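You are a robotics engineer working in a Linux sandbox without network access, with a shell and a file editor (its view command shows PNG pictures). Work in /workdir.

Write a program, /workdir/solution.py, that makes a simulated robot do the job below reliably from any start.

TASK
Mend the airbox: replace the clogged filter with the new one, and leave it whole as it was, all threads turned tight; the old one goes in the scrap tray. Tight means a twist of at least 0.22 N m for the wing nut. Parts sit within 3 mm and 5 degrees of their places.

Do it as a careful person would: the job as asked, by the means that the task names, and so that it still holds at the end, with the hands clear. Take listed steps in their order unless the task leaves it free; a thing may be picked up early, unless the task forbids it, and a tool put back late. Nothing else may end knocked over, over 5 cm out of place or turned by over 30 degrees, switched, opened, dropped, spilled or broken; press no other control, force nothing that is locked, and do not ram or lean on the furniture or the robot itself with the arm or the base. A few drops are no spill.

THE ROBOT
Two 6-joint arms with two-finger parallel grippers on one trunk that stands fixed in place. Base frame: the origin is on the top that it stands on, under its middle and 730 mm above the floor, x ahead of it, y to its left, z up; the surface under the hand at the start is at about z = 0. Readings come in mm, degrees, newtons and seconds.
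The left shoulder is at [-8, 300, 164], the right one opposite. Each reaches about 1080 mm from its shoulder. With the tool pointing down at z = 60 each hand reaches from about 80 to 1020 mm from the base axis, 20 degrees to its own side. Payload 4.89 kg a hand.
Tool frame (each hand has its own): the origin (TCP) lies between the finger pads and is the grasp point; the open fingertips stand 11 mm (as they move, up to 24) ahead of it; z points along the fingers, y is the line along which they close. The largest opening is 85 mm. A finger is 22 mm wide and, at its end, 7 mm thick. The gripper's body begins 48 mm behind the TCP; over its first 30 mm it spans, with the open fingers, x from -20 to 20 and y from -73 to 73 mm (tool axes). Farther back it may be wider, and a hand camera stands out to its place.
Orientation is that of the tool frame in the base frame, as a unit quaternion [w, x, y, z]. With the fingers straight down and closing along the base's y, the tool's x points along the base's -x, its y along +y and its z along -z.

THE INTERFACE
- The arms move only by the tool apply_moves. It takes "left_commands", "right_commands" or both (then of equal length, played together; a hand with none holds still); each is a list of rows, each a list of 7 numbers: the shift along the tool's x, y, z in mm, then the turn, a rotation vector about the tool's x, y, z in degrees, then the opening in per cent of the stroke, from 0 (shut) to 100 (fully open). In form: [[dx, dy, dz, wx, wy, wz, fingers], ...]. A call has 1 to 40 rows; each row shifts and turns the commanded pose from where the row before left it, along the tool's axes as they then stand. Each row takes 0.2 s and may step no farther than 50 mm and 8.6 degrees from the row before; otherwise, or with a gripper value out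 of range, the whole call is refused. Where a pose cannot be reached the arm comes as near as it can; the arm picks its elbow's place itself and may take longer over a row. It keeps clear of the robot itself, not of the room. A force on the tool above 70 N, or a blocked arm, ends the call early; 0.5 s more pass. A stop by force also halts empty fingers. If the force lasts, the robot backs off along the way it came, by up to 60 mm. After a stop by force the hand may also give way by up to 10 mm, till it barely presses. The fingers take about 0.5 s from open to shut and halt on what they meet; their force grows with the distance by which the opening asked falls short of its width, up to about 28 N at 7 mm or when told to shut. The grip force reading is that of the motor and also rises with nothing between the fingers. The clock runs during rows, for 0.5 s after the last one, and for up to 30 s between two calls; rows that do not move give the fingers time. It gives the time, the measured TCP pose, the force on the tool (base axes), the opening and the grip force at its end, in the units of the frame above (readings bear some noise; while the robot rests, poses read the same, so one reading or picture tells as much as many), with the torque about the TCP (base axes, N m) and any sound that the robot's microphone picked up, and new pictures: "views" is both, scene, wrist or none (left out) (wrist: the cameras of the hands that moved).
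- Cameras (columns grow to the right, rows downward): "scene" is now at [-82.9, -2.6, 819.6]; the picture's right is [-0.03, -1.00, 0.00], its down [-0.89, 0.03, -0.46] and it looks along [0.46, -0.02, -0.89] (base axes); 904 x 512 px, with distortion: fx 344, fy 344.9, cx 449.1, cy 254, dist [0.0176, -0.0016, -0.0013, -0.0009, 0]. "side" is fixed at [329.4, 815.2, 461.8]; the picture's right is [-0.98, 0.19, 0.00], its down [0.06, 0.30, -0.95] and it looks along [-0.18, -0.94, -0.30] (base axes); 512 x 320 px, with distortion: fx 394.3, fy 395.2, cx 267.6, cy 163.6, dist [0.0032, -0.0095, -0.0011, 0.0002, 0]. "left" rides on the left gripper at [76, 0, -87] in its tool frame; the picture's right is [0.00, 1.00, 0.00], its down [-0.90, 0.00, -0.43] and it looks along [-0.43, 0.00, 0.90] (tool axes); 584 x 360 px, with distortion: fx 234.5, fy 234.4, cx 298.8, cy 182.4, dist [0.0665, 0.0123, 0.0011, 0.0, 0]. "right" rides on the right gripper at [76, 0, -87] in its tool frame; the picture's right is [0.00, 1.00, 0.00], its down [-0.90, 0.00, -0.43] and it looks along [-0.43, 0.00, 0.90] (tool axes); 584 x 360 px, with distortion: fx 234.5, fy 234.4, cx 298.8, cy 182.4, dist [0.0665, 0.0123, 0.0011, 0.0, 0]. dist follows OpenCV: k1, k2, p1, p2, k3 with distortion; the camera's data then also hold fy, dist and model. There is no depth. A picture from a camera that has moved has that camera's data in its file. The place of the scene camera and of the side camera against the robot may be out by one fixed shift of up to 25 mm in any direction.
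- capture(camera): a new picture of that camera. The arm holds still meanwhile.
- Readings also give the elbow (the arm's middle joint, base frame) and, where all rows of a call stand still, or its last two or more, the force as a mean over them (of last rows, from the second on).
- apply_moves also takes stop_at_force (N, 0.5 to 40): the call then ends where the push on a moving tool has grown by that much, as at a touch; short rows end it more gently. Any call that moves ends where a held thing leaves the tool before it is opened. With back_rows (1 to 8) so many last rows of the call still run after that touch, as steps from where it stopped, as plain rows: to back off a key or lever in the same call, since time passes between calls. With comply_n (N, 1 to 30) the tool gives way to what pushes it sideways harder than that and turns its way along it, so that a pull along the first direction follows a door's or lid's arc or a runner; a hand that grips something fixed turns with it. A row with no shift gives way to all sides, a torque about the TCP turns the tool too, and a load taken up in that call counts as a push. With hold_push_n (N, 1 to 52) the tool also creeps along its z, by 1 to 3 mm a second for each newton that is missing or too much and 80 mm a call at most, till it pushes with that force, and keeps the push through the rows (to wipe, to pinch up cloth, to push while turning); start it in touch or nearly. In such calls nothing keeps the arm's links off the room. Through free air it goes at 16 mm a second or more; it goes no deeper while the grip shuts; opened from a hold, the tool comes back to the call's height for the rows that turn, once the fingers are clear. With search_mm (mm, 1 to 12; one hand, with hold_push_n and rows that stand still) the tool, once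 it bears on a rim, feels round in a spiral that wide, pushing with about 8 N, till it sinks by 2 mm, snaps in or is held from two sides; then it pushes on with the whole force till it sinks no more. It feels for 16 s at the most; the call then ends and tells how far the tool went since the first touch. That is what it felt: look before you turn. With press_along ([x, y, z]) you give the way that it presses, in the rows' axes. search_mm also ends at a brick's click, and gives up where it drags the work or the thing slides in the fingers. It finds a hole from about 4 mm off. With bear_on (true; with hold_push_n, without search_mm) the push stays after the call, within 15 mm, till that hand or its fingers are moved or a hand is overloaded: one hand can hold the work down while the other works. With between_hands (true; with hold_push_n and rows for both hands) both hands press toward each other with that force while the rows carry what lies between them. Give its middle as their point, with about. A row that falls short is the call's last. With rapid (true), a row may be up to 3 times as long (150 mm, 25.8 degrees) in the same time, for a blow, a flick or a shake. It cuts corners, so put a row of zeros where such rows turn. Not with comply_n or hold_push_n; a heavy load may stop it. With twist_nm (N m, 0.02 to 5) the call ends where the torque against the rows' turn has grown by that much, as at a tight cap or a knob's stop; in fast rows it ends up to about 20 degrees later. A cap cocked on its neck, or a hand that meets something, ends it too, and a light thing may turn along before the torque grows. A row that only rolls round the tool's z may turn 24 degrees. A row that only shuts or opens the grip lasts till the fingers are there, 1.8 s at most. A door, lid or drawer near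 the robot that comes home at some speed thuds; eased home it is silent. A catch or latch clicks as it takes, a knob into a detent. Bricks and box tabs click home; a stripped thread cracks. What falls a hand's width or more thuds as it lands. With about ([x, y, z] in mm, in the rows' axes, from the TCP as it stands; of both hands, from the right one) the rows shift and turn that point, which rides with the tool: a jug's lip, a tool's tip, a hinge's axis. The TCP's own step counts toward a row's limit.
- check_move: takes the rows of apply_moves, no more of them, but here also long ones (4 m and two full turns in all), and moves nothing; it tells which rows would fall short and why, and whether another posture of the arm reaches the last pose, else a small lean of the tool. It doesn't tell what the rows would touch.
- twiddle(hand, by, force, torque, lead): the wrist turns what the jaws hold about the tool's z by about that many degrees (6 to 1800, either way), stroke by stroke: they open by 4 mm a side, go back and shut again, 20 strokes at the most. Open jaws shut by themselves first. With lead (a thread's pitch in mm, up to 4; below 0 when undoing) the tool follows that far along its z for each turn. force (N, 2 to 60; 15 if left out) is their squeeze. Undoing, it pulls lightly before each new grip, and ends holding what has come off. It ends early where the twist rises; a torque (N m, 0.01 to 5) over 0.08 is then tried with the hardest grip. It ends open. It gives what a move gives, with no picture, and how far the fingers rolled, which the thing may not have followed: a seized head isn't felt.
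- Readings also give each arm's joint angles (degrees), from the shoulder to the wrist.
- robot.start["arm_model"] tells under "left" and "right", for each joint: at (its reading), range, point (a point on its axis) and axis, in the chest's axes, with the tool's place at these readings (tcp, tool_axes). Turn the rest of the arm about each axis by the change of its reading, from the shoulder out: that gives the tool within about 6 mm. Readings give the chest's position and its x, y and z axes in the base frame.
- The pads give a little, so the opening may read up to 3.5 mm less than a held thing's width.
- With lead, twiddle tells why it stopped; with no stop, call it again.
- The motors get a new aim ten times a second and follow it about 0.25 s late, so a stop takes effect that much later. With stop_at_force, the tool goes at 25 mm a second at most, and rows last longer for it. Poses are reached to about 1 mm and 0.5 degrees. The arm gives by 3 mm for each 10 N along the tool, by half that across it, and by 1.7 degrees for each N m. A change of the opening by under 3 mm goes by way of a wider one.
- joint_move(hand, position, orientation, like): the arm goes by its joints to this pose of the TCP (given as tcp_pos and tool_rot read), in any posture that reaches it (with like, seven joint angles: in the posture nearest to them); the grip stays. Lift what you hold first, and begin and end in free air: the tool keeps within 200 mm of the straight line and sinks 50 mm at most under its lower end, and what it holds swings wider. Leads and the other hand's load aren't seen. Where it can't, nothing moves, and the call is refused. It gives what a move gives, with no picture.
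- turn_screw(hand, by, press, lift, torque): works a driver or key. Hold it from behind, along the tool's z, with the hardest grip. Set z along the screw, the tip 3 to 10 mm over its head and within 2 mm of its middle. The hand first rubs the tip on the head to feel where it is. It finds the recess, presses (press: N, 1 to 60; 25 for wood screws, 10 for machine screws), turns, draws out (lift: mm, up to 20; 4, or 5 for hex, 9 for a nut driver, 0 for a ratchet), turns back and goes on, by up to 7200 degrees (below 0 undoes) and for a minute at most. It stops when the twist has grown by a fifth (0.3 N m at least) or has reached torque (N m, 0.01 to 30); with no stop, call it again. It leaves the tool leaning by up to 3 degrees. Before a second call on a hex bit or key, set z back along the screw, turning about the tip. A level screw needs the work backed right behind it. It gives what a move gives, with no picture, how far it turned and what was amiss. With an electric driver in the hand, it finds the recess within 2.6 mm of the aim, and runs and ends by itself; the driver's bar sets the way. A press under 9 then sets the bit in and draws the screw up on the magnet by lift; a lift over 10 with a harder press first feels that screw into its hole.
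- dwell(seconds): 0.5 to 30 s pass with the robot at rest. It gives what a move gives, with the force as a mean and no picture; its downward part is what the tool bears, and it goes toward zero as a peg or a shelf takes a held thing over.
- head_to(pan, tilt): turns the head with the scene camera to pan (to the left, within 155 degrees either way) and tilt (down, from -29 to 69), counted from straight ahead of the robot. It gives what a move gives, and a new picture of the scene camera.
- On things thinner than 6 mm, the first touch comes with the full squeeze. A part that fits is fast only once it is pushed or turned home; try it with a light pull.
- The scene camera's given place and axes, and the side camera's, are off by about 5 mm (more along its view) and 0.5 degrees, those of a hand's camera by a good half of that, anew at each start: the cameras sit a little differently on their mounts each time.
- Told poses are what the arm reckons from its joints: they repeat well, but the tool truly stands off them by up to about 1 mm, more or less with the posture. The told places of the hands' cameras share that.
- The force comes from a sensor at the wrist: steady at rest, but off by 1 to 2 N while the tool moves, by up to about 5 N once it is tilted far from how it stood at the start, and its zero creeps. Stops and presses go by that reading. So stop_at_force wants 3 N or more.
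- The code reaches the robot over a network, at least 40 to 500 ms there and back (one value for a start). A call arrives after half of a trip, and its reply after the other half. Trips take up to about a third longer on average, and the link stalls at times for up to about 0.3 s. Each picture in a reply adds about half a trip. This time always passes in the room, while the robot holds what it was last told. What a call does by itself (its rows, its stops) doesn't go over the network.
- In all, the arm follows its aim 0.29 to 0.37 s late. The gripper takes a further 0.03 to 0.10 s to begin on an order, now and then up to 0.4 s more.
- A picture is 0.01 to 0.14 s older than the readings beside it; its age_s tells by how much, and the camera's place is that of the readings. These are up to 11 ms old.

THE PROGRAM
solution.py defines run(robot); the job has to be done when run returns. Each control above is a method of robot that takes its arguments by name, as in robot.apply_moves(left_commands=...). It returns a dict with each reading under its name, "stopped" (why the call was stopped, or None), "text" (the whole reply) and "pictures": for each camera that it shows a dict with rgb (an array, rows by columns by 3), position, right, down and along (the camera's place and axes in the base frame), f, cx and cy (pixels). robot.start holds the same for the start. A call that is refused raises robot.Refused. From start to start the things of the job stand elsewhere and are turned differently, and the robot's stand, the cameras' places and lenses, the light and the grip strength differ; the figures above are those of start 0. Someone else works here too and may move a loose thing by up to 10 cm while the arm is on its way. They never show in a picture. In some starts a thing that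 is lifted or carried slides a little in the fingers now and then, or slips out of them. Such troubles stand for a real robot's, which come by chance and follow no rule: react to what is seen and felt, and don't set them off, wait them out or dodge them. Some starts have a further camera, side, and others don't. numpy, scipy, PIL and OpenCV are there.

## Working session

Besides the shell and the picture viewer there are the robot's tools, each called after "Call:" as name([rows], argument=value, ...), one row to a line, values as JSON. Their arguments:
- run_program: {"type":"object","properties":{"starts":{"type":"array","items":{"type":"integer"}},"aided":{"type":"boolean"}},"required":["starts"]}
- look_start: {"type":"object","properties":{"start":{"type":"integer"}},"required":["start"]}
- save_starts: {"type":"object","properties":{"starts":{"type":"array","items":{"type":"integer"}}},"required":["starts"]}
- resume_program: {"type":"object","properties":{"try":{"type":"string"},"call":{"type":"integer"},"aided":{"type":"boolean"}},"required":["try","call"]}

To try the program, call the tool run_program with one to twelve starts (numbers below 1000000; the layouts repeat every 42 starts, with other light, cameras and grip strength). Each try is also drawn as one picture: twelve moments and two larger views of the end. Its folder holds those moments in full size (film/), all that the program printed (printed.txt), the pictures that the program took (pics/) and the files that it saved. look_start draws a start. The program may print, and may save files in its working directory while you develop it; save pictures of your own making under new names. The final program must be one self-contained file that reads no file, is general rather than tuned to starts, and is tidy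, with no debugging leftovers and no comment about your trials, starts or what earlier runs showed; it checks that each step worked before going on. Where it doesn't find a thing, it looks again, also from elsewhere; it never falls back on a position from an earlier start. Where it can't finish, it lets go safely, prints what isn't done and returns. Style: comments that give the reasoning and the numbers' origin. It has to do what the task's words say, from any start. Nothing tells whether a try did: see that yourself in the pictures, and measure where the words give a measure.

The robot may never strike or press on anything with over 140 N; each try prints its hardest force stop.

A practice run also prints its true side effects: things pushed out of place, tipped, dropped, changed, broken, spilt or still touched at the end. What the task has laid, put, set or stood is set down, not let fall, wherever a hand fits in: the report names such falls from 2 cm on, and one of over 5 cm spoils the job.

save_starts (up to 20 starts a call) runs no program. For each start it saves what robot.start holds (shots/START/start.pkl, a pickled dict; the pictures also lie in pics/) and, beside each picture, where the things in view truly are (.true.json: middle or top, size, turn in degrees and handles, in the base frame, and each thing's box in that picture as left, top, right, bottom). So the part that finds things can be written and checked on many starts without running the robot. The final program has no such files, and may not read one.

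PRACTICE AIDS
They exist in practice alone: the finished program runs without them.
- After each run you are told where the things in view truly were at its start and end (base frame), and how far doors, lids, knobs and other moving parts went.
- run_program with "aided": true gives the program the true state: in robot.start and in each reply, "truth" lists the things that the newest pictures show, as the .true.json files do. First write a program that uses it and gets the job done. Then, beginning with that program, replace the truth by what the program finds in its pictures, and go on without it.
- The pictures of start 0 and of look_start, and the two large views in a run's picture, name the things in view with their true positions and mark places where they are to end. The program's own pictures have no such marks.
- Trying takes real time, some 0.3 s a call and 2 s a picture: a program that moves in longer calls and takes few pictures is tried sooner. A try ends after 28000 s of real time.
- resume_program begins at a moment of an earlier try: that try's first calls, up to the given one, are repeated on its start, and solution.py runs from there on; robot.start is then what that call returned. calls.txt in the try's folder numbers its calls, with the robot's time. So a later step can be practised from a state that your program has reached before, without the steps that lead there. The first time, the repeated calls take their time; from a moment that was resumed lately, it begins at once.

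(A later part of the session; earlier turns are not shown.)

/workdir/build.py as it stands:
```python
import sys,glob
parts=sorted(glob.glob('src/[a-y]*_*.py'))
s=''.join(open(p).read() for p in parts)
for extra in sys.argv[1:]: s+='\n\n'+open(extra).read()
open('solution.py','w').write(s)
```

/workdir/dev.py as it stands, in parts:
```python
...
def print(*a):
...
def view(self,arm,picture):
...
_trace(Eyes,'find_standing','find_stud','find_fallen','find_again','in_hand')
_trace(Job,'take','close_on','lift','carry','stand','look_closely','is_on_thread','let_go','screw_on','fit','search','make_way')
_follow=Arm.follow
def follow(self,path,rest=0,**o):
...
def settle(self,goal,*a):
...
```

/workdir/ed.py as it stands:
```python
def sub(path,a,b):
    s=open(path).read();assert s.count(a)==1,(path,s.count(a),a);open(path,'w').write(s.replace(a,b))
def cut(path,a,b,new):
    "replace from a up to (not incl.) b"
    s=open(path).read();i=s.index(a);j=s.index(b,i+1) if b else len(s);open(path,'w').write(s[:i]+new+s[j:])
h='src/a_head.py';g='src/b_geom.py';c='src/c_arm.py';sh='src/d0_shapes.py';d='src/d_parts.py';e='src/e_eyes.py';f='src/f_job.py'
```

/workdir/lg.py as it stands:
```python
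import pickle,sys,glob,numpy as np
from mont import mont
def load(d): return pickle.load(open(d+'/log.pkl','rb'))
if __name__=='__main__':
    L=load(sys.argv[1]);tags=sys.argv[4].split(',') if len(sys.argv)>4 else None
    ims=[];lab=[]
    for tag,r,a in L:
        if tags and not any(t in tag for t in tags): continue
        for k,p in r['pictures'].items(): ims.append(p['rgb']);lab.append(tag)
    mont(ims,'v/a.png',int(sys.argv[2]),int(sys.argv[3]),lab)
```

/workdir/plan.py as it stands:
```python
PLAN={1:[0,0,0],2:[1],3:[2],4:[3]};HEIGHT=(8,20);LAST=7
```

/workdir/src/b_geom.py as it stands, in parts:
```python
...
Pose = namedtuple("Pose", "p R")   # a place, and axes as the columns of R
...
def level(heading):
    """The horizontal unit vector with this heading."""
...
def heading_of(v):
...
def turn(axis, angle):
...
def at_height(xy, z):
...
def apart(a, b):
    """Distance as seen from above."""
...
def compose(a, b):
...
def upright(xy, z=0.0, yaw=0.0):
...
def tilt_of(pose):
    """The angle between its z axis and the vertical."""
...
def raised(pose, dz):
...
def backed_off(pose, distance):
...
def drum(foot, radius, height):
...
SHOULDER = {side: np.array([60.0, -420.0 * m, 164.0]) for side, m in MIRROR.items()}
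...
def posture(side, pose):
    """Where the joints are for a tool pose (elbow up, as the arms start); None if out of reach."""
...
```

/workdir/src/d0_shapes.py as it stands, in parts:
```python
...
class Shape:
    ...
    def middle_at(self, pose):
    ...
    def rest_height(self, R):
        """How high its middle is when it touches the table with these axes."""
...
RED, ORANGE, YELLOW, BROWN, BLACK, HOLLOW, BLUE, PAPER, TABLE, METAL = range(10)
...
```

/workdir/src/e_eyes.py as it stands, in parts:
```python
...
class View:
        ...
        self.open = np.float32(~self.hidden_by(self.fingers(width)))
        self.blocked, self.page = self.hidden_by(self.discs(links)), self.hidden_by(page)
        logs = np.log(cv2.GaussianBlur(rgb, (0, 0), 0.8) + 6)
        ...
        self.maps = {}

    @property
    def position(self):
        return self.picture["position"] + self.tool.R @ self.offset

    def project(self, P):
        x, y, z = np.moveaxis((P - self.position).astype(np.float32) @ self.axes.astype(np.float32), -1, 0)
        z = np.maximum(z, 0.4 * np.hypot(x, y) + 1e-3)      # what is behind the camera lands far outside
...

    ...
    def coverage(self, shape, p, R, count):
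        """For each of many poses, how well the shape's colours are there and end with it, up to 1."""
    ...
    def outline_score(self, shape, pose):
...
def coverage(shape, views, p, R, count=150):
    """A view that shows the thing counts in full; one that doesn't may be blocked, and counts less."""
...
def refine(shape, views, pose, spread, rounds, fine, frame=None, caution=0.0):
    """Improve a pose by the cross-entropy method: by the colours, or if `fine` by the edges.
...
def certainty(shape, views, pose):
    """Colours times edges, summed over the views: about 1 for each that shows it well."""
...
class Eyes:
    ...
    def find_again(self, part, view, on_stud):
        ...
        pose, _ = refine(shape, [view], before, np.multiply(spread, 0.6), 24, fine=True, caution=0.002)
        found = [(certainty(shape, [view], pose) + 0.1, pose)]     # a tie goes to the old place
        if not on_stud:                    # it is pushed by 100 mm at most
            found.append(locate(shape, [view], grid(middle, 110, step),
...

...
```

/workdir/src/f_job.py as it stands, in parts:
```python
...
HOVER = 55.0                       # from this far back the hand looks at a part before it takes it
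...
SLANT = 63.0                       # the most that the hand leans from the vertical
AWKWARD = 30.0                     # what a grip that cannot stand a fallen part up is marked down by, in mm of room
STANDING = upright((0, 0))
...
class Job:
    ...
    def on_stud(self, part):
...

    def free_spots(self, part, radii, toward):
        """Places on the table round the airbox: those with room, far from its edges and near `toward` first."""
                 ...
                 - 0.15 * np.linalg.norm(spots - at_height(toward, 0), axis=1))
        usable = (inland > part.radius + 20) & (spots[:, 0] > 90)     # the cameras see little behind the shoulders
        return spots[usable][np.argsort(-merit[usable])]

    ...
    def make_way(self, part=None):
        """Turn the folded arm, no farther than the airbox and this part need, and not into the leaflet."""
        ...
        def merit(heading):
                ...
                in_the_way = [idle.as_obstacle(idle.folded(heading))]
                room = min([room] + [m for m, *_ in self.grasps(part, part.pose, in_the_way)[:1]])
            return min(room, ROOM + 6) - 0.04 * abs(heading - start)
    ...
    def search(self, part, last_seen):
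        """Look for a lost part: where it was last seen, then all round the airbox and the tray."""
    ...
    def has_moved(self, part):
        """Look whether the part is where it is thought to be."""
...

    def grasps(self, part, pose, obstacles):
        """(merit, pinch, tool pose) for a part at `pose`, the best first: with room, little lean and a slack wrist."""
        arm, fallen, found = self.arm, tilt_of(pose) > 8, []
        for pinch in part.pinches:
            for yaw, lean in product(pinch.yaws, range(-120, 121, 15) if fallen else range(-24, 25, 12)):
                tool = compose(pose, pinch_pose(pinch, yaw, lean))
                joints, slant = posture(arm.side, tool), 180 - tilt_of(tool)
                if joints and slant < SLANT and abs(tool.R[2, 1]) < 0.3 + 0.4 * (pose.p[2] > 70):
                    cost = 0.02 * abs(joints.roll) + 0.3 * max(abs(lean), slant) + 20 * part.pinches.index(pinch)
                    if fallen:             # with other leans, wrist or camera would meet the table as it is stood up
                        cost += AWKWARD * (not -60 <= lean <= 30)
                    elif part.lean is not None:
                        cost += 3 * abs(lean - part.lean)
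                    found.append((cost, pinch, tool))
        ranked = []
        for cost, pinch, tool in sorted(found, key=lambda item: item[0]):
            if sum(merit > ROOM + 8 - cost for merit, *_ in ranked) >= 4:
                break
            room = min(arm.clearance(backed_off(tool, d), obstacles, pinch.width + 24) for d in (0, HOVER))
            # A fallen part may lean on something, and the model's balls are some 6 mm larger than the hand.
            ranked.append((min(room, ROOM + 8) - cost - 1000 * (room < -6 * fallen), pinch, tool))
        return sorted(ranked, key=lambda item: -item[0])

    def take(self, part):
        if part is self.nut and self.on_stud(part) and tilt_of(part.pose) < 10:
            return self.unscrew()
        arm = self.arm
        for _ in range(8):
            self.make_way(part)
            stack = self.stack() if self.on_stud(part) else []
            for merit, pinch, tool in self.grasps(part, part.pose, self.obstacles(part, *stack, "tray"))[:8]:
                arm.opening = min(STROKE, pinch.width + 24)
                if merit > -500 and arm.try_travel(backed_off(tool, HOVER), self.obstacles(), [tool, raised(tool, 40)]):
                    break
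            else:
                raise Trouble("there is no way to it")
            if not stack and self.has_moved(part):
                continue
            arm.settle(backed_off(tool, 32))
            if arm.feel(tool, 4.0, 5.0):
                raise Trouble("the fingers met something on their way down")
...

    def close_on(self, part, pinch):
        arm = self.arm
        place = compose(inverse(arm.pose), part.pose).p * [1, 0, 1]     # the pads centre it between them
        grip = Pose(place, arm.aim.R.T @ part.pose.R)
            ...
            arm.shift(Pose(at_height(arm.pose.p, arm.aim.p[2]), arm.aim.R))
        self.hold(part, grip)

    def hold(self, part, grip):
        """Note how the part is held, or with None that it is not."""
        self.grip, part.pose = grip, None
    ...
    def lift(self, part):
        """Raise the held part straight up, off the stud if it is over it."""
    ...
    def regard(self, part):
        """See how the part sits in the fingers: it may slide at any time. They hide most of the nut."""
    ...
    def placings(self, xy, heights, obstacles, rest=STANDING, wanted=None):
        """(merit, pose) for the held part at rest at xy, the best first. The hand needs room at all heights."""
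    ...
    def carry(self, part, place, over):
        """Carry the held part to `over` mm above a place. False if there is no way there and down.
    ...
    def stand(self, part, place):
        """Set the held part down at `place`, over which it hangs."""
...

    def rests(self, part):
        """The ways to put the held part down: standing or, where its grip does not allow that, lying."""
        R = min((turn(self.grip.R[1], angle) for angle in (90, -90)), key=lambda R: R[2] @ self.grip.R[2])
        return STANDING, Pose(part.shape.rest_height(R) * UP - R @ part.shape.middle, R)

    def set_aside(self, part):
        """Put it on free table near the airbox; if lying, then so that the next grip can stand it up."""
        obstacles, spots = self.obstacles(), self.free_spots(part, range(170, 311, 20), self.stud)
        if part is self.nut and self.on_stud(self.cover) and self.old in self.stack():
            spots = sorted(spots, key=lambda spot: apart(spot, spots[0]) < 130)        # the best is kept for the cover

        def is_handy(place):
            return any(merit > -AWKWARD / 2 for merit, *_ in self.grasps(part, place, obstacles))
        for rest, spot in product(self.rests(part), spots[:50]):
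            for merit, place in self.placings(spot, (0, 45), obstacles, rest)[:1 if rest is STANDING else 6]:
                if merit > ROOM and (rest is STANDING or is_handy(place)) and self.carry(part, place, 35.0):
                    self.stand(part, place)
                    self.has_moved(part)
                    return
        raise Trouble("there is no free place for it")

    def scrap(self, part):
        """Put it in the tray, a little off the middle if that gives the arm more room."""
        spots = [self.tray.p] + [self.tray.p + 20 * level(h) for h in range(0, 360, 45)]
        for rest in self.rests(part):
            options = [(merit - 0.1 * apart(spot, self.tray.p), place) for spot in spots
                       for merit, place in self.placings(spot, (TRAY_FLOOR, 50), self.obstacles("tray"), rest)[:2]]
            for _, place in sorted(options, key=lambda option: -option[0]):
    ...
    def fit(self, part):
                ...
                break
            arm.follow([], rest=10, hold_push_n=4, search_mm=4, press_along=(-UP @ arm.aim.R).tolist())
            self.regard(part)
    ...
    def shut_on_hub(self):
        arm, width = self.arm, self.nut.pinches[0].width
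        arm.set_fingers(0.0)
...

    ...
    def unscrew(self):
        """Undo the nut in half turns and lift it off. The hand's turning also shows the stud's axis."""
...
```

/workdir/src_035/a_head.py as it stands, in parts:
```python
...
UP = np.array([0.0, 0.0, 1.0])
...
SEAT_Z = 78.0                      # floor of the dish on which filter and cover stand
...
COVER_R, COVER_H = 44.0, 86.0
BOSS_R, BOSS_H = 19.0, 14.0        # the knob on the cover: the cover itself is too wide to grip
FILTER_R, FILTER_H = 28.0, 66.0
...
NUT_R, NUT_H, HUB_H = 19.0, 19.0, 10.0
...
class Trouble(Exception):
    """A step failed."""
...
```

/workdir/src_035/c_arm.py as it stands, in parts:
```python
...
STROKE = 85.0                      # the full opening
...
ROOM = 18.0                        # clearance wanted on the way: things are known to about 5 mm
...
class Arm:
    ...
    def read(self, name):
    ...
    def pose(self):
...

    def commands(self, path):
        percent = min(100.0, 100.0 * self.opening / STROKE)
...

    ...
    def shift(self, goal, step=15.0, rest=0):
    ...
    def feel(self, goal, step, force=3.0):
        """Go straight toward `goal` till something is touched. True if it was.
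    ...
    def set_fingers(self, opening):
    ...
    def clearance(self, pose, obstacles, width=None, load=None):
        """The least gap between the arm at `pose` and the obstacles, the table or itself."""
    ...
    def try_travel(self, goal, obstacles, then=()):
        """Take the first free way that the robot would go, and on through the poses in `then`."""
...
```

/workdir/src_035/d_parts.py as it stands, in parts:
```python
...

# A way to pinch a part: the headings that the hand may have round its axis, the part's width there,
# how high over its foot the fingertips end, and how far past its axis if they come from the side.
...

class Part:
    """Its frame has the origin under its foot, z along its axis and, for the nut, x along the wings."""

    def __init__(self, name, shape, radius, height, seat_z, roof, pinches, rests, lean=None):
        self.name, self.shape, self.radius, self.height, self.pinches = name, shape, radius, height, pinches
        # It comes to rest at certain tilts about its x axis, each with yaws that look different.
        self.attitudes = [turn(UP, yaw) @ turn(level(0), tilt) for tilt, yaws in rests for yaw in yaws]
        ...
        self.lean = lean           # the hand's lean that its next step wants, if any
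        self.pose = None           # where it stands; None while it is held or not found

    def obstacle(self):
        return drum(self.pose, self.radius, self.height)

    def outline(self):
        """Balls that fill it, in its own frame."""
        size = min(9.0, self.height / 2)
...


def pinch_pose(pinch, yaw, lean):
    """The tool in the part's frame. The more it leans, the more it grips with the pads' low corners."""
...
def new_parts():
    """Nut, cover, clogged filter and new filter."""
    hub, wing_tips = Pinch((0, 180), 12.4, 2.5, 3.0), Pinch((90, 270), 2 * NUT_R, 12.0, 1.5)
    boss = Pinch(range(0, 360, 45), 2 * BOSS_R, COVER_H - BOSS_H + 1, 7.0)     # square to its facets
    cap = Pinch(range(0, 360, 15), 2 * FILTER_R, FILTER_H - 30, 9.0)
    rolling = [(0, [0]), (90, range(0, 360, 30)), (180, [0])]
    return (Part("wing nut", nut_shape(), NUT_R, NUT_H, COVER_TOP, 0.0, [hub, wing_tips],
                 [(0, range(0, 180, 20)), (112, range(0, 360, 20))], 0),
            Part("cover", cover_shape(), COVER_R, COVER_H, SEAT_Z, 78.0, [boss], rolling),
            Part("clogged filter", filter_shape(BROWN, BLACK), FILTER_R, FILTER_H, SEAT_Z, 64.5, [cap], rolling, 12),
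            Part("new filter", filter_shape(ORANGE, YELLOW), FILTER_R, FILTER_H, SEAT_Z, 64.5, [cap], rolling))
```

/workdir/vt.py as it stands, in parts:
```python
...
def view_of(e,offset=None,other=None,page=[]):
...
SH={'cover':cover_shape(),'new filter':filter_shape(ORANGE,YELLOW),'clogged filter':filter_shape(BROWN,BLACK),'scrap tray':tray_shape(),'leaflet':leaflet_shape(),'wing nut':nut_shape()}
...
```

View /workdir/v/a.png

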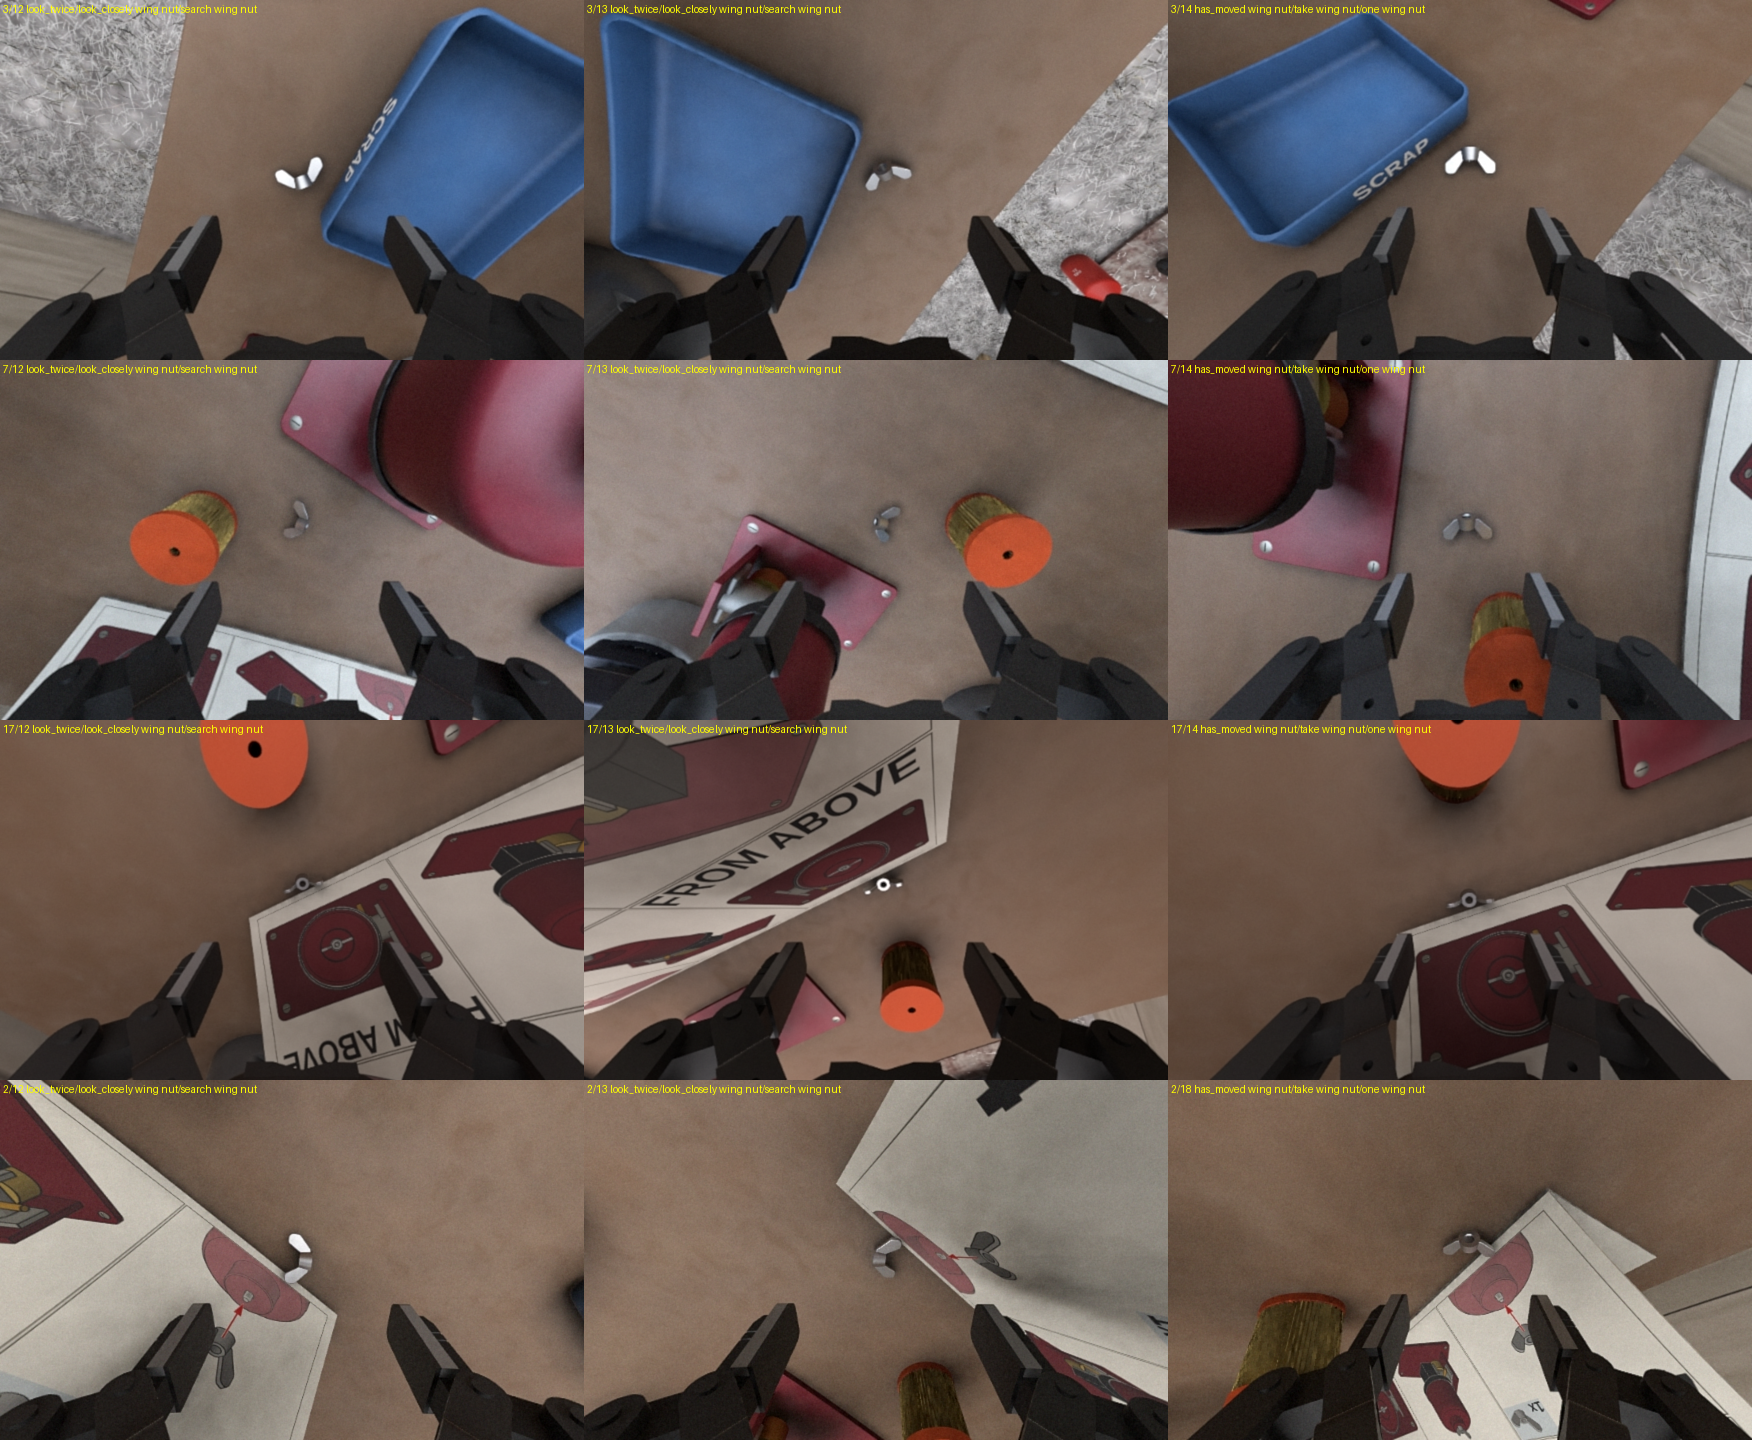

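```bash
cd /workdir
grep -h "wing nut:" runs/03[34]_start*/out.txt | sort | uniq -c
cat > t44.py <<'EOF'
from vt import *
import re
s=SH['wing nut']
for run in sorted(glob.glob('runs/036_*'))+sorted(glob.glob('runs/034_*'))[3:9]:
    L=load(run);n=0
    for line in open(f'{run}/out.txt'):
        m=re.search(r'#(\d+) find_again wing nut . False -> \((\S+), \[(.*)\]/y(\S+)/t(\d+)\)',line)
        if not m: continue
        n+=1
        if n>5: break
        k=int(m[1]);p=np.array(m[3].split(),float);y=float(m[4]);t=float(m[5])
        P=Pose(p,turn(UP,y)@turn(level(0),t))
        v=view_of(L[k],L[k][2]['offset']);out=[]
        for d in ((0,0),(40,0),(-40,0),(0,40),(0,-40),(8,0),(0,8)):
            Q,_=refine(s,[v],Pose(P.p+[*d,0],P.R),np.multiply((2.4,2.4,0,0,0,8),.6),24,fine=True,caution=0.002)
            out.append((v.outline_score(s,Q),v.coverage(s,Q.p[None],Q.R[None],300)[0]))
        print(run,k,m[2],t,'edges',np.array(out)[:,0],'col',np.array(out)[:2,1],flush=True)
EOF
OMP_NUM_THREADS=1 python3 t44.py
```

```text
      3 wing nut: it is no longer there
      8 wing nut: it needs a better grip
      4 wing nut: it slipped out of the fingers
runs/036_start17 14 0.48 10.0 edges [1.02 0.02 0.13 0.53 0.29 1.02 0.18] col [ 0.46 -0.79]
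runs/036_start17 19 0.90 0.0 edges [0.98 0.03 0.22 0.28 0.06 0.98 0.32] col [ 0.81 -0.78]
runs/036_start17 24 0.38 0.0 edges [0.85 0.02 0.15 0.17 0.17 0.77 0.78] col [ 0.33 -0.92]
runs/036_start17 25 0.24 0.0 edges [0.9  0.01 0.13 0.18 0.19 0.9  0.25] col [ 0.16 -1.12]
runs/036_start17 30 0.33 0.0 edges [0.84 0.02 0.14 0.19 0.15 0.85 0.8 ] col [ 0.27 -1.05]
runs/036_start2 18 0.37 91.0 edges [0.79 0.21 0.05 0.09 0.03 0.62 0.51] col [ 0.3  -0.02]
runs/036_start3 14 1.57 110.0 edges [1.4  0.03 0.01 0.01 0.04 1.4  1.4 ] col [ 1.05 -0.92]
runs/036_start3 19 1.52 109.0 edges [1.35 0.03 0.04 0.01 0.04 1.36 1.35] col [ 1.04 -1.06]
runs/036_start3 24 1.55 110.0 edges [1.38 0.02 0.   0.03 0.04 1.38 1.37] col [ 1.05 -1.12]
runs/036_start3 29 1.56 109.0 edges [ 1.39 -0.01  0.02  0.02  0.04  1.39  1.39] col [ 1.05 -1.16]
runs/036_start3 34 1.57 110.0 edges [1.42 0.03 0.02 0.01 0.06 1.41 1.42] col [ 1.05 -1.17]
runs/036_start7 14 0.39 108.0 edges [0.97 0.02 0.11 0.03 0.04 0.97 0.98] col [ 0.27 -1.25]
runs/036_start7 19 0.14 105.0 edges [0.96 0.07 0.13 0.04 0.05 0.22 0.96] col [ 0.04 -1.25]
runs/036_start7 24 0.13 105.0 edges [0.88 0.08 0.18 0.05 0.03 0.87 0.87] col [ 0.03 -1.25]
runs/036_start7 29 0.20 107.0 edges [0.88 0.08 0.09 0.03 0.06 0.88 0.44] col [ 0.1  -1.25]
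runs/036_start7 34 0.10 106.0 edges [0.92 0.07 0.06 0.02 0.06 0.22 0.92] col [-0.02 -1.25]
runs/034_start46 10 0.67 0.0 edges [0.74 0.01 0.   0.   0.03 0.26 0.88] col [ 0.75 -1.16]
runs/034_start46 31 0.99 0.0 edges [0.98 0.01 0.01 0.01 0.01 0.98 0.25] col [ 0.91 -0.16]
runs/034_start46 32 0.80 0.0 edges [ 0.9   0.65 -0.    0.    0.    0.9   0.23] col [0.77 0.01]
runs/034_start47 10 1.00 0.0 edges [1.07 0.02 0.01 0.03 0.04 1.07 1.07] col [ 0.85 -1.17]
runs/034_start47 52 1.05 0.0 edges [1.07 0.04 0.03 0.03 0.05 1.08 1.08] col [ 0.89 -1.17]
runs/034_start47 53 0.92 0.0 edges [1.16 0.17 0.38 0.02 0.02 1.16 1.16] col [ 0.71 -1.01]
runs/034_start49 10 0.65 0.0 edges [0.85 0.01 0.07 0.04 0.1  0.86 0.85] col [ 0.7  -1.05]
runs/034_start49 31 0.97 0.0 edges [1.01 0.03 0.02 0.02 0.07 1.01 1.01] col [ 0.86 -1.24]
runs/034_start49 32 0.74 0.0 edges [1.04 0.11 0.18 0.03 0.02 1.05 1.04] col [ 0.62 -1.  ]
runs/034_start52 10 0.67 0.0 edges [0.77 0.06 0.12 0.06 0.05 0.22 0.77] col [ 0.74 -1.14]
runs/034_start52 32 0.78 0.0 edges [0.82 0.07 0.04 0.05 0.39 0.82 0.26] col [ 0.83 -0.5 ]
runs/034_start52 33 0.79 0.0 edges [0.88 0.51 0.1  0.04 0.28 0.88 0.22] col [ 0.79 -0.17]
runs/034_start53 10 0.81 0.0 edges [0.9  0.03 0.02 0.03 0.05 0.95 0.95] col [ 0.79 -0.23]
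runs/034_start53 31 0.72 0.0 edges [0.81 0.05 0.02 0.11 0.03 0.79 0.29] col [ 0.76 -0.23]
runs/034_start53 32 0.68 0.0 edges [0.9  0.8  0.06 0.03 0.05 0.9  0.88] col [ 0.65 -0.13]
runs/034_start59 10 0.99 0.0 edges [1.   0.03 0.26 0.03 0.06 0.27 0.34] col [ 0.85 -0.98]
runs/034_start59 32 0.89 0.0 edges [ 0.98 -0.03  0.05  0.08  0.04  0.98  0.99] col [ 0.81 -0.77]
runs/034_start59 33 0.19 0.0 edges [0.77 0.07 0.09 0.05 0.03 1.16 0.87] col [ 0.25 -1.22]
runs/034_start59 38 0.94 0.0 edges [1.01 0.01 0.12 0.02 0.05 0.25 1.01] col [ 0.83 -0.95]
runs/034_start59 39 0.78 0.0 edges [0.87 0.06 0.18 0.14 0.64 0.5  0.86] col [ 0.78 -0.97]
```

```bash
cd /workdir && cat > x4.py <<'EOF'
from ed import *
cut(d,"# A way to pinch a part","class Part:",'''FALLEN = 40.0                      # from this tilt on, a part no longer rocks back onto its foot

# A way to pinch a part: the headings and leans that the hand may have against it, the part's width there,
# how high over its foot the fingertips end, and how far past its axis if they come from the side.
Pinch = namedtuple("Pinch", "yaws leans width tip_z past")


''')
sub(d,"""        self.name, self.shape, self.radius, self.height, self.pinches = name, shape, radius, height, pinches
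""","""        self.name, self.shape, self.radius, self.height = name, shape, radius, height
        self.pinch, self.fallen_pinch = pinches
""")
sub(d,"""        self.pose = None           # where it stands; None while it is held or not found

""","""        self.pose = None           # where it stands; None while it is held or not found
        self.misses = 0            # how often the fingers have gone down for it in vain

    def pinch_at(self, pose):
        return self.fallen_pinch if tilt_of(pose) > FALLEN else self.pinch

""")
cut(d,"    hub, wing_tips =","    rolling =",'''    slight, any_lean = range(-24, 25, 12), range(-120, 121, 15)
    hub = Pinch((0, 180), slight, 12.4, 2.5, 3.0)
    wing_tips = Pinch((90, 270), (-90,), 2 * NUT_R, -3.5, 2.6)     # the pads' rear corners just reach the table
    boss = Pinch(range(0, 360, 45), slight, 2 * BOSS_R, COVER_H - BOSS_H + 1, 7.0)     # square to its facets
    cap = Pinch(range(0, 360, 15), slight, 2 * FILTER_R, FILTER_H - 30, 9.0)
    bosses, caps = ((pinch, pinch._replace(leans=any_lean)) for pinch in (boss, cap))
''')
sub(d,"[hub, wing_tips]","(hub, wing_tips)");sub(d,"[boss]","bosses")
s=open(d).read().replace("[cap], rolling","caps, rolling");open(d,'w').write(s)
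sub(e,"""        found = [(certainty(shape, [view], pose) + 0.1, pose)]     # a tie goes to the old place
""","""        sure = certainty(shape, [view], pose)
        if METAL in shape.colours:         # it may mirror the table; its edges still give over 0.7, bare table 0.2
            sure = max(sure, view.outline_score(shape, pose) - 0.35)
        found = [(sure + 0.1, pose)]       # a tie goes to the old place
""")
cut(f,"    def free_spots(self","        usable =",'''    def openness(self, points, *without):
        """How far points on the table are from all things and from the arms' reach limits, and from its edges."""
        feet = [drum(upright(foot), 170, 200) for foot in SHOULDER.values()]
        plate = drum(upright(self.stud, -50), 100, 72)
        return (np.min([obstacle(points + 20 * UP) for obstacle in [*self.obstacles(*without), plate, *feet]], axis=0),
                np.minimum(points[:, :2] - self.table[0], self.table[1] - points[:, :2]).min(axis=1))

    def free_spots(self, part, radii, toward):
        """Places on the table round the airbox: those with room, far from its edges and near `toward` first."""
        spots = np.array([at_height(self.stud, 0) + r * level(h) for r in radii for h in range(0, 360, 10)])
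        free, inland = self.openness(spots)
        merit = (np.minimum(free - part.radius, 60) + 0.4 * np.minimum(inland, 200)
                 - 0.15 * np.linalg.norm(spots - at_height(toward, 0), axis=1))
''')
cut(f,"    def grasps(self","    def close_on(",'''    def grasps(self, part, pose, obstacles):
        """(merit, tool pose) for a part at `pose`, the best first: with room, little lean and a slack wrist."""
        arm, pinch, found = self.arm, part.pinch_at(pose), []
        for yaw, lean in product(pinch.yaws, pinch.leans):
            tool = compose(pose, pinch_pose(pinch, yaw, lean))
            joints, slant = posture(arm.side, tool), 180 - tilt_of(tool)
            if joints and slant < SLANT and abs(tool.R[2, 1]) < 0.3 + 0.4 * (pose.p[2] > 70):
                cost = 0.02 * abs(joints.roll) + 0.3 * max(abs(lean), slant)
                if pinch is part.fallen_pinch:     # with other leans, wrist or camera would meet the table
                    cost += AWKWARD * (not -60 <= lean <= 30)      # as it is stood up
                elif part.lean is not None:
                    cost += 3 * abs(lean - part.lean)
                found.append((cost, tool))
        # A large fallen part may lean on something, and the model's balls are some 6 mm larger than the hand.
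        least, ranked = 3 if part is self.nut else -6 * (tilt_of(pose) > 8), []
        for cost, tool in sorted(found, key=lambda item: item[0]):
            if sum(merit > ROOM + 8 - cost for merit, _ in ranked) >= 4:
                break
            room = min(arm.clearance(backed_off(tool, d), obstacles, pinch.width + 24) for d in (0, HOVER))
            ranked.append((min(room, ROOM + 8) - cost - 1000 * (room < least), tool))
        return sorted(ranked, key=lambda item: -item[0])

    def approach(self, part, stack):
        """Bring the open hand over the part. Gives the tool pose that grips it, or None if there is no way."""
        arm = self.arm
        arm.opening = min(STROKE, part.pinch_at(part.pose).width + 24)
        for merit, tool in self.grasps(part, part.pose, self.obstacles(part, *stack, "tray"))[:8]:
            if merit > -500 and arm.try_travel(backed_off(tool, HOVER), self.obstacles(), [tool, raised(tool, 40)]):
                return tool
        return None

    def take(self, part):
        if part is self.nut and self.on_stud(part) and tilt_of(part.pose) < 10:
            return self.unscrew()
        arm = self.arm
        for _ in range(8):
            self.make_way(part)
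            stack = self.stack() if self.on_stud(part) else []
            tool = self.approach(part, stack) if stack or part.misses < 3 else None
            if tool is None:
                self.draw_out(part)
                continue
            if not stack and self.has_moved(part):
                continue
            arm.settle(backed_off(tool, 32))
            part.misses += 1
            if arm.feel(tool, 4.0, 5.0):
                raise Trouble("the fingers met something on their way down")
            if not stack and self.has_moved(part):
                arm.shift(backed_off(arm.aim, HOVER))
                continue
            arm.settle(tool)
            self.close_on(part)
            self.lift(part)
            return self.regard(part)
        raise Trouble("it does not keep still")

    def draw_out(self, part):
        """Press the shut fingers on a part that lies too close to something, and draw it into the open."""
        arm, obstacles, middle = self.arm, self.obstacles(part, "tray"), part.shape.middle_at(part.pose)
        if middle[2] > SEAT_Z:
            raise Trouble("there is no way to it")

        def promise(way):
            return np.min(self.openness(at_height(middle, 0) + np.outer((0.3, 0.7, 1.2), way), part, "tray"), axis=0).sum()
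        way = max((55 * level(h) for h in range(0, 360, 30)), key=promise)
        top, press = upright(middle, middle[2] + part.shape.rest_height(-part.pose.R)), Pinch(None, None, 0.0, 0.0, 0.0)
        tools = [(compose(top, pinch_pose(press, yaw, lean)), lean) for yaw in range(0, 360, 15) for lean in (0, 15, 30)]
        ranked = [(min(ROOM, *(arm.clearance(Pose(tool.p + t * way, tool.R), obstacles, 0.0) for t in (0, 1)))
                   - 0.2 * lean, tool) for tool, lean in tools]
        arm.set_fingers(0.0)
        for merit, tool in sorted(ranked, key=lambda item: -item[0])[:6]:
            if merit > -10 and arm.try_travel(raised(tool, 30), self.obstacles()):
                break
        else:
            raise Trouble("there is no way to it")
        arm.settle(raised(tool, 8))
        if arm.feel(raised(tool, -10), 1.0):
            arm.follow(arm.line(Pose(arm.aim.p + way, arm.aim.R), 3.0), hold_push_n=4, press_along=arm.downward)
        arm.shift(raised(arm.aim, 35))
        part.pose, part.misses = None, 0
        self.search(part, middle + way)

''')
sub(f,"""    def close_on(self, part, pinch):
        arm = self.arm
""","""    def close_on(self, part):
        arm, pinch = self.arm, part.pinch_at(part.pose)
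""")
sub(f,"""        self.hold(part, grip)

    def hold(""","""        self.hold(part, grip)
        part.misses = 0

    def hold(""")
sub(f,"press_along=(-UP @ arm.aim.R).tolist()","press_along=arm.downward")
sub(c,"""    def commands(self, path):""",'''    @property
    def downward(self):
        """In the axes of the next row."""
        return (-UP @ self.aim.R).tolist()

    def commands(self, path):''')
cut(f,"    def rests(self","        raise Trouble(\"there is no free place",'''    def rests(self, part):
        """The ways to put the held part down: standing or, where its grip does not allow that, tipped over.

        The nut is tipped only so far that it rocks onto its foot.
        """
        angle = 25 if part is self.nut else 90
        R = min((turn(self.grip.R[1], sense * angle) for sense in (1, -1)), key=lambda R: R[2] @ self.grip.R[2])
        return STANDING, Pose(part.shape.rest_height(R) * UP - R @ part.shape.middle, R)

    def set_aside(self, part):
        """Put it on free table near the airbox; if lying, then so that the next grip can stand it up."""
        obstacles, spots = self.obstacles(), self.free_spots(part, range(170, 311, 20), self.stud)
        if part is self.nut and self.on_stud(self.cover) and self.old in self.stack():
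            spots = sorted(spots, key=lambda spot: apart(spot, spots[0]) < 130)        # the best is kept for the cover

        def is_handy(place):
            return any(merit > -AWKWARD / 2 for merit, _ in self.grasps(part, place, obstacles))
        for rest, spot in product(self.rests(part), spots[:50]):
            lying = tilt_of(rest) > FALLEN
            for merit, place in self.placings(spot, (0, 45), obstacles, rest)[:6 if lying else 1]:
                if merit > ROOM and (not lying or is_handy(place)) and self.carry(part, place, 35.0):
                    self.stand(part, place)
                    if not lying:
                        part.pose = upright(part.pose.p, 0.0, heading_of(place.R[:, 0]))
                    self.has_moved(part)
                    return
''')
s=open(f).read().replace("self.nut.pinches[0]","self.nut.pinch").replace("nut.pinches[0]","nut.pinch").replace("[m for m, *_ in self.grasps","[m for m, _ in self.grasps");open(f,'w').write(s)
sub('dev.py',"'take','close_on'","'take','draw_out','close_on'")
EOF
python3 x4.py; grep -n "pinches" src/*.py; python3 build.py dev.py dev_drop.py plan.py && python3 -c "import solution"
```

```text
src/d_parts.py:17:    def __init__(self, name, shape, radius, height, seat_z, roof, pinches, rests, lean=None):
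src/d_parts.py:19:        self.pinch, self.fallen_pinch = pinches
```

```bash
cd /workdir && python3 - <<'EOF'
from ed import *
sub(f,"""        feet = [drum(upright(foot), 170, 200) for foot in SHOULDER.values()]
        plate = drum(upright(self.stud, -50), 100, 72)
        return (np.min([obstacle(points + 20 * UP) for obstacle in [*self.obstacles(*without), plate, *feet]], axis=0),
""","""        circles = [(self.stud, 100), *((foot, 170) for foot in SHOULDER.values())]     # the airbox's plate is 200 across
        obstacles = self.obstacles(*without) + [drum(upright(xy, -200), radius, 400) for xy, radius in circles]
        return (np.min([obstacle(points + 15 * UP) for obstacle in obstacles], axis=0),
""")
EOF
echo 'PLAN={1:[0,0,0]};HEIGHT=(8,20);LAST=2' > plan.py; python3 build.py dev.py dev_drop.py plan.py && python3 -c "import solution"
```

```text
(no output)
```

Call:
run_program(starts=[2,3,17,7], aided=true)

```text
start 2: the program ran to its end; ended at 1730 s after 795 calls; force stops 4, the hardest at 70 N; side effects: none; picture: runs/037_start2/film.png
truly, at the start (base frame, mm): new filter middle [277.0, -133.0, 33.0], turned 151.0 degrees; airbox cover middle [130.0, -100.0, 121.0], turned -90.0 degrees; wing nut middle [130.0, -100.0, 174.0], turned -90.0 degrees; scrap tray top [140.0, 230.0, 4.0], turned -90.0 degrees; leaflet middle [468.0, -135.0, 133.0], turned -84.0 degrees
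truly, at the end (base frame, mm): new filter middle [277.0, -133.0, 33.0], turned 151.0 degrees; airbox cover middle [130.0, -100.0, 121.0], turned -90.0 degrees; wing nut middle [90.0, 100.0, 5.0], turned 10.0 degrees; scrap tray top [140.0, 230.0, 4.0], turned -90.0 degrees; scrap tray middle [140.0, 230.0, 15.0], turned -90.0 degrees; leaflet middle [468.0, -135.0, 133.0], turned -84.0 degrees
DROPPED wing nut found [322.3 -45.8   5.8]/y118/t103
RESTORED wing nut [ 289.8 -234.8    0. ]/y60/t0
DROPPED wing nut found [108.3 129.4   8.9]/y174/t115
wing nut: there is no free place for it
wing nut: there is no free place for it
wing nut: there is no free place for it
wing nut: there is no free place for it
wing nut: there is no free place for it
wing nut: there is no free place for it
wing nut: there is no free place for it
wing nut: there is no free place for it
wing nut: there is no free place for it
wing nut: there is no free place for it
wing nut: there is no free place for it
wing nut: there is no free place for it
Stopped: the wing nut could not be handled. Not done: drop; take the wing nut off

start 3: the program ran to its end; ended at 4891 s after 2318 calls; force stops 41, the hardest at 70 N; side effects: none; picture: runs/037_start3/film.png
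truly, at the start (base frame, mm): new filter middle [275.0, 251.0, 33.0], turned 131.0 degrees; airbox cover middle [170.0, 100.0, 121.0], turned 90.0 degrees; wing nut middle [170.0, 100.0, 174.0], turned 90.0 degrees; scrap tray top [160.0, -230.0, 4.0], turned 90.0 degrees
truly, at the end (base frame, mm): new filter middle [275.0, 251.0, 33.0], turned 131.0 degrees; airbox cover middle [170.0, 100.0, 121.0], turned 90.0 degrees; wing nut middle [112.0, -82.0, 5.0], turned -39.0 degrees; scrap tray top [159.0, -230.0, 4.0], turned 90.0 degrees; scrap tray middle [159.0, -230.0, 15.0], turned 90.0 degrees; leaflet middle [-180.0, 146.0, 133.0], turned 93.0 degrees
DROPPED wing nut found [ 236.4 -163.    -0. ]/y113/t0
DROPPED wing nut found [184.5 -59.1   8. ]/y64/t111
RESTORED wing nut [268.6 -62.3   0. ]/y-60/t0
DROPPED wing nut found [  83.2 -125.7   -0. ]/y4/t0
wing nut: it does not keep still
wing nut: it does not keep still
wing nut: it does not keep still
wing nut: it does not keep still
wing nut: it does not keep still
wing nut: it does not keep still
wing nut: it does not keep still
wing nut: it does not keep still
wing nut: it does not keep still
wing nut: it does not keep still
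wing nut: it does not keep still
wing nut: it does not keep still
Stopped: the wing nut could not be handled. Not done: take the wing nut off

start 17: the program ran to its end; ended at 3928 s after 1828 calls; force stops 0; side effects: none; picture: runs/037_start17/film.png
truly, at the start (base frame, mm): new filter middle [381.0, 193.0, 33.0], turned 7.0 degrees; airbox cover middle [370.0, 0.0, 121.0], turned 90.0 degrees; wing nut middle [370.0, 0.0, 174.0], turned 90.0 degrees; scrap tray top [360.0, -330.0, 4.0], turned 90.0 degrees; scrap tray middle [360.0, -330.0, 15.0], turned 90.0 degrees; leaflet middle [171.0, 83.0, 133.0], turned 87.0 degrees
truly, at the end (base frame, mm): new filter middle [381.0, 193.0, 33.0], turned 7.0 degrees; airbox cover middle [370.0, 0.0, 121.0], turned 90.0 degrees; wing nut middle [369.0, 310.0, 10.0], turned -121.0 degrees; scrap tray top [360.0, -330.0, 4.0], turned 90.0 degrees; leaflet middle [171.0, 81.0, 133.0], turned 87.0 degrees
DROPPED wing nut found [311.3 268.5   7.2]/y-129/t98
wing nut: it does not keep still
wing nut: it does not keep still
RESTORED wing nut [370.3 309.8   0. ]/y120/t0
DROPPED wing nut found [ 386.2 -113.6   10. ]/y-139/t114
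wing nut: it does not keep still
wing nut: it does not keep still
wing nut: it does not keep still
wing nut: it does not keep still
wing nut: it does not keep still
wing nut: it does not keep still
RESTORED wing nut [ 479.  -181.7    0. ]/y-90/t0
DROPPED wing nut found [ 334.7 -206.3    8.4]/y81/t109
wing nut: it is nowhere to be seen
wing nut: it is nowhere to be seen
The airbox is mended.

start 7: the program ran to its end; ended at 2022 s after 839 calls; force stops 0; side effects: none; picture: runs/037_start7/film.png
truly, at the start (base frame, mm): new filter middle [289.0, -202.0, 33.0], turned 63.0 degrees; airbox cover middle [130.0, -100.0, 121.0], turned -90.0 degrees; wing nut middle [130.0, -100.0, 174.0], turned -90.0 degrees; scrap tray top [140.0, 230.0, 4.0], turned -90.0 degrees; leaflet middle [477.0, -33.0, 133.0], turned -79.0 degrees
truly, at the end (base frame, mm): new filter middle [289.0, -202.0, 33.0], turned 63.0 degrees; airbox cover middle [130.0, -100.0, 121.0], turned -90.0 degrees; wing nut middle [275.0, 14.0, 5.0], turned -134.0 degrees; scrap tray top [140.0, 230.0, 4.0], turned -90.0 degrees; leaflet middle [477.0, -33.0, 133.0], turned -79.0 degrees; scrap tray middle [140.0, 230.0, 15.0], turned -90.0 degrees
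DROPPED wing nut found [ 244.  -117.3    5.1]/y-24/t97
RESTORED wing nut [297.7 -70.9   0. ]/y120/t0
DROPPED wing nut found [266.4  54.1   9.6]/y-157/t108
wing nut: there is no free place for it
wing nut: the fingers shut to 0.0 mm instead of 38.0
wing nut: there is no free place for it
wing nut: there is no free place for it
wing nut: there is no free place for it
wing nut: there is no free place for it
wing nut: there is no free place for it
wing nut: there is no free place for it
wing nut: there is no free place for it
RESTORED wing nut [297.9 -70.7   0. ]/y90/t0
DROPPED wing nut found [283.2   9.    9. ]/y-134/t108
wing nut: there is no free place for it
wing nut: there is no free place for it
wing nut: there is no free place for it
wing nut: there is no free place for it
wing nut: there is no free place for it
wing nut: there is no free place for it
wing nut: there is no free place for it
wing nut: there is no free place for it
wing nut: there is no free place for it
wing nut: there is no free place for it
wing nut: there is no free place for it
wing nut: there is no free place for it
Stopped: the wing nut could not be handled. Not done: take the wing nut off
```

```bash
cd /workdir; for s in 2 3; do echo == $s; grep -n -m2 -B9 -A6 "70\|above" <(grep -v is_on_thread runs/037_start$s/out.txt | sed -n '/DROP wing/,$p' | sed 's/stopped in row/ROW/' | grep -v find_fallen) | cut -c1-200 | head -0; grep "  stop" runs/037_start$s/out.txt | grep -v "as much as was asked" | head -5 | cut -c1-250; done
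```

```text
== 2
   stop 668.7 [148.6  77.6  23.9]/y0/t180 stopped in row 18 (left hand): the force on the tool passed its limit at 70 N (the reading []
   stop 709.7 [146.5  79.8  23.5]/y0/t180 stopped in row 17 (left hand): the force on the tool passed its limit at 70 N (the reading []
   stop 751.3 [152.3  75.4  23.6]/y0/t180 stopped in row 19 (left hand): the force on the tool passed its limit at 70 N (the reading []
   stop 1543.3 [131.3  80.4  23.7]/y-0/t180 stopped in row 17 (left hand): the force on the tool passed its limit at 70 N (the reading []
== 3
   stop 664.4 [110.8 -78.7  24.2]/y15/t180 stopped in row 19 (right hand): the force on the tool passed its limit at 70 N (the readin []
   stop 1040.2 [136.6 -68.3  24.2]/y0/t180 stopped in row 18 (right hand): the force on the tool passed its limit at 70 N (the readin []
   stop 1082.7 [137.4 -68.2  24.1]/y0/t180 stopped in row 19 (right hand): the force on the tool passed its limit at 70 N (the readin []
   stop 1127.4 [137.  -68.9  24.2]/y0/t180 stopped in row 18 (right hand): the force on the tool passed its limit at 70 N (the readin []
   stop 1167.4 [133.2 -70.2  24.2]/y0/t180 stopped in row 17 (right hand): the force on the tool passed its limit at 70 N (the readin []
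```

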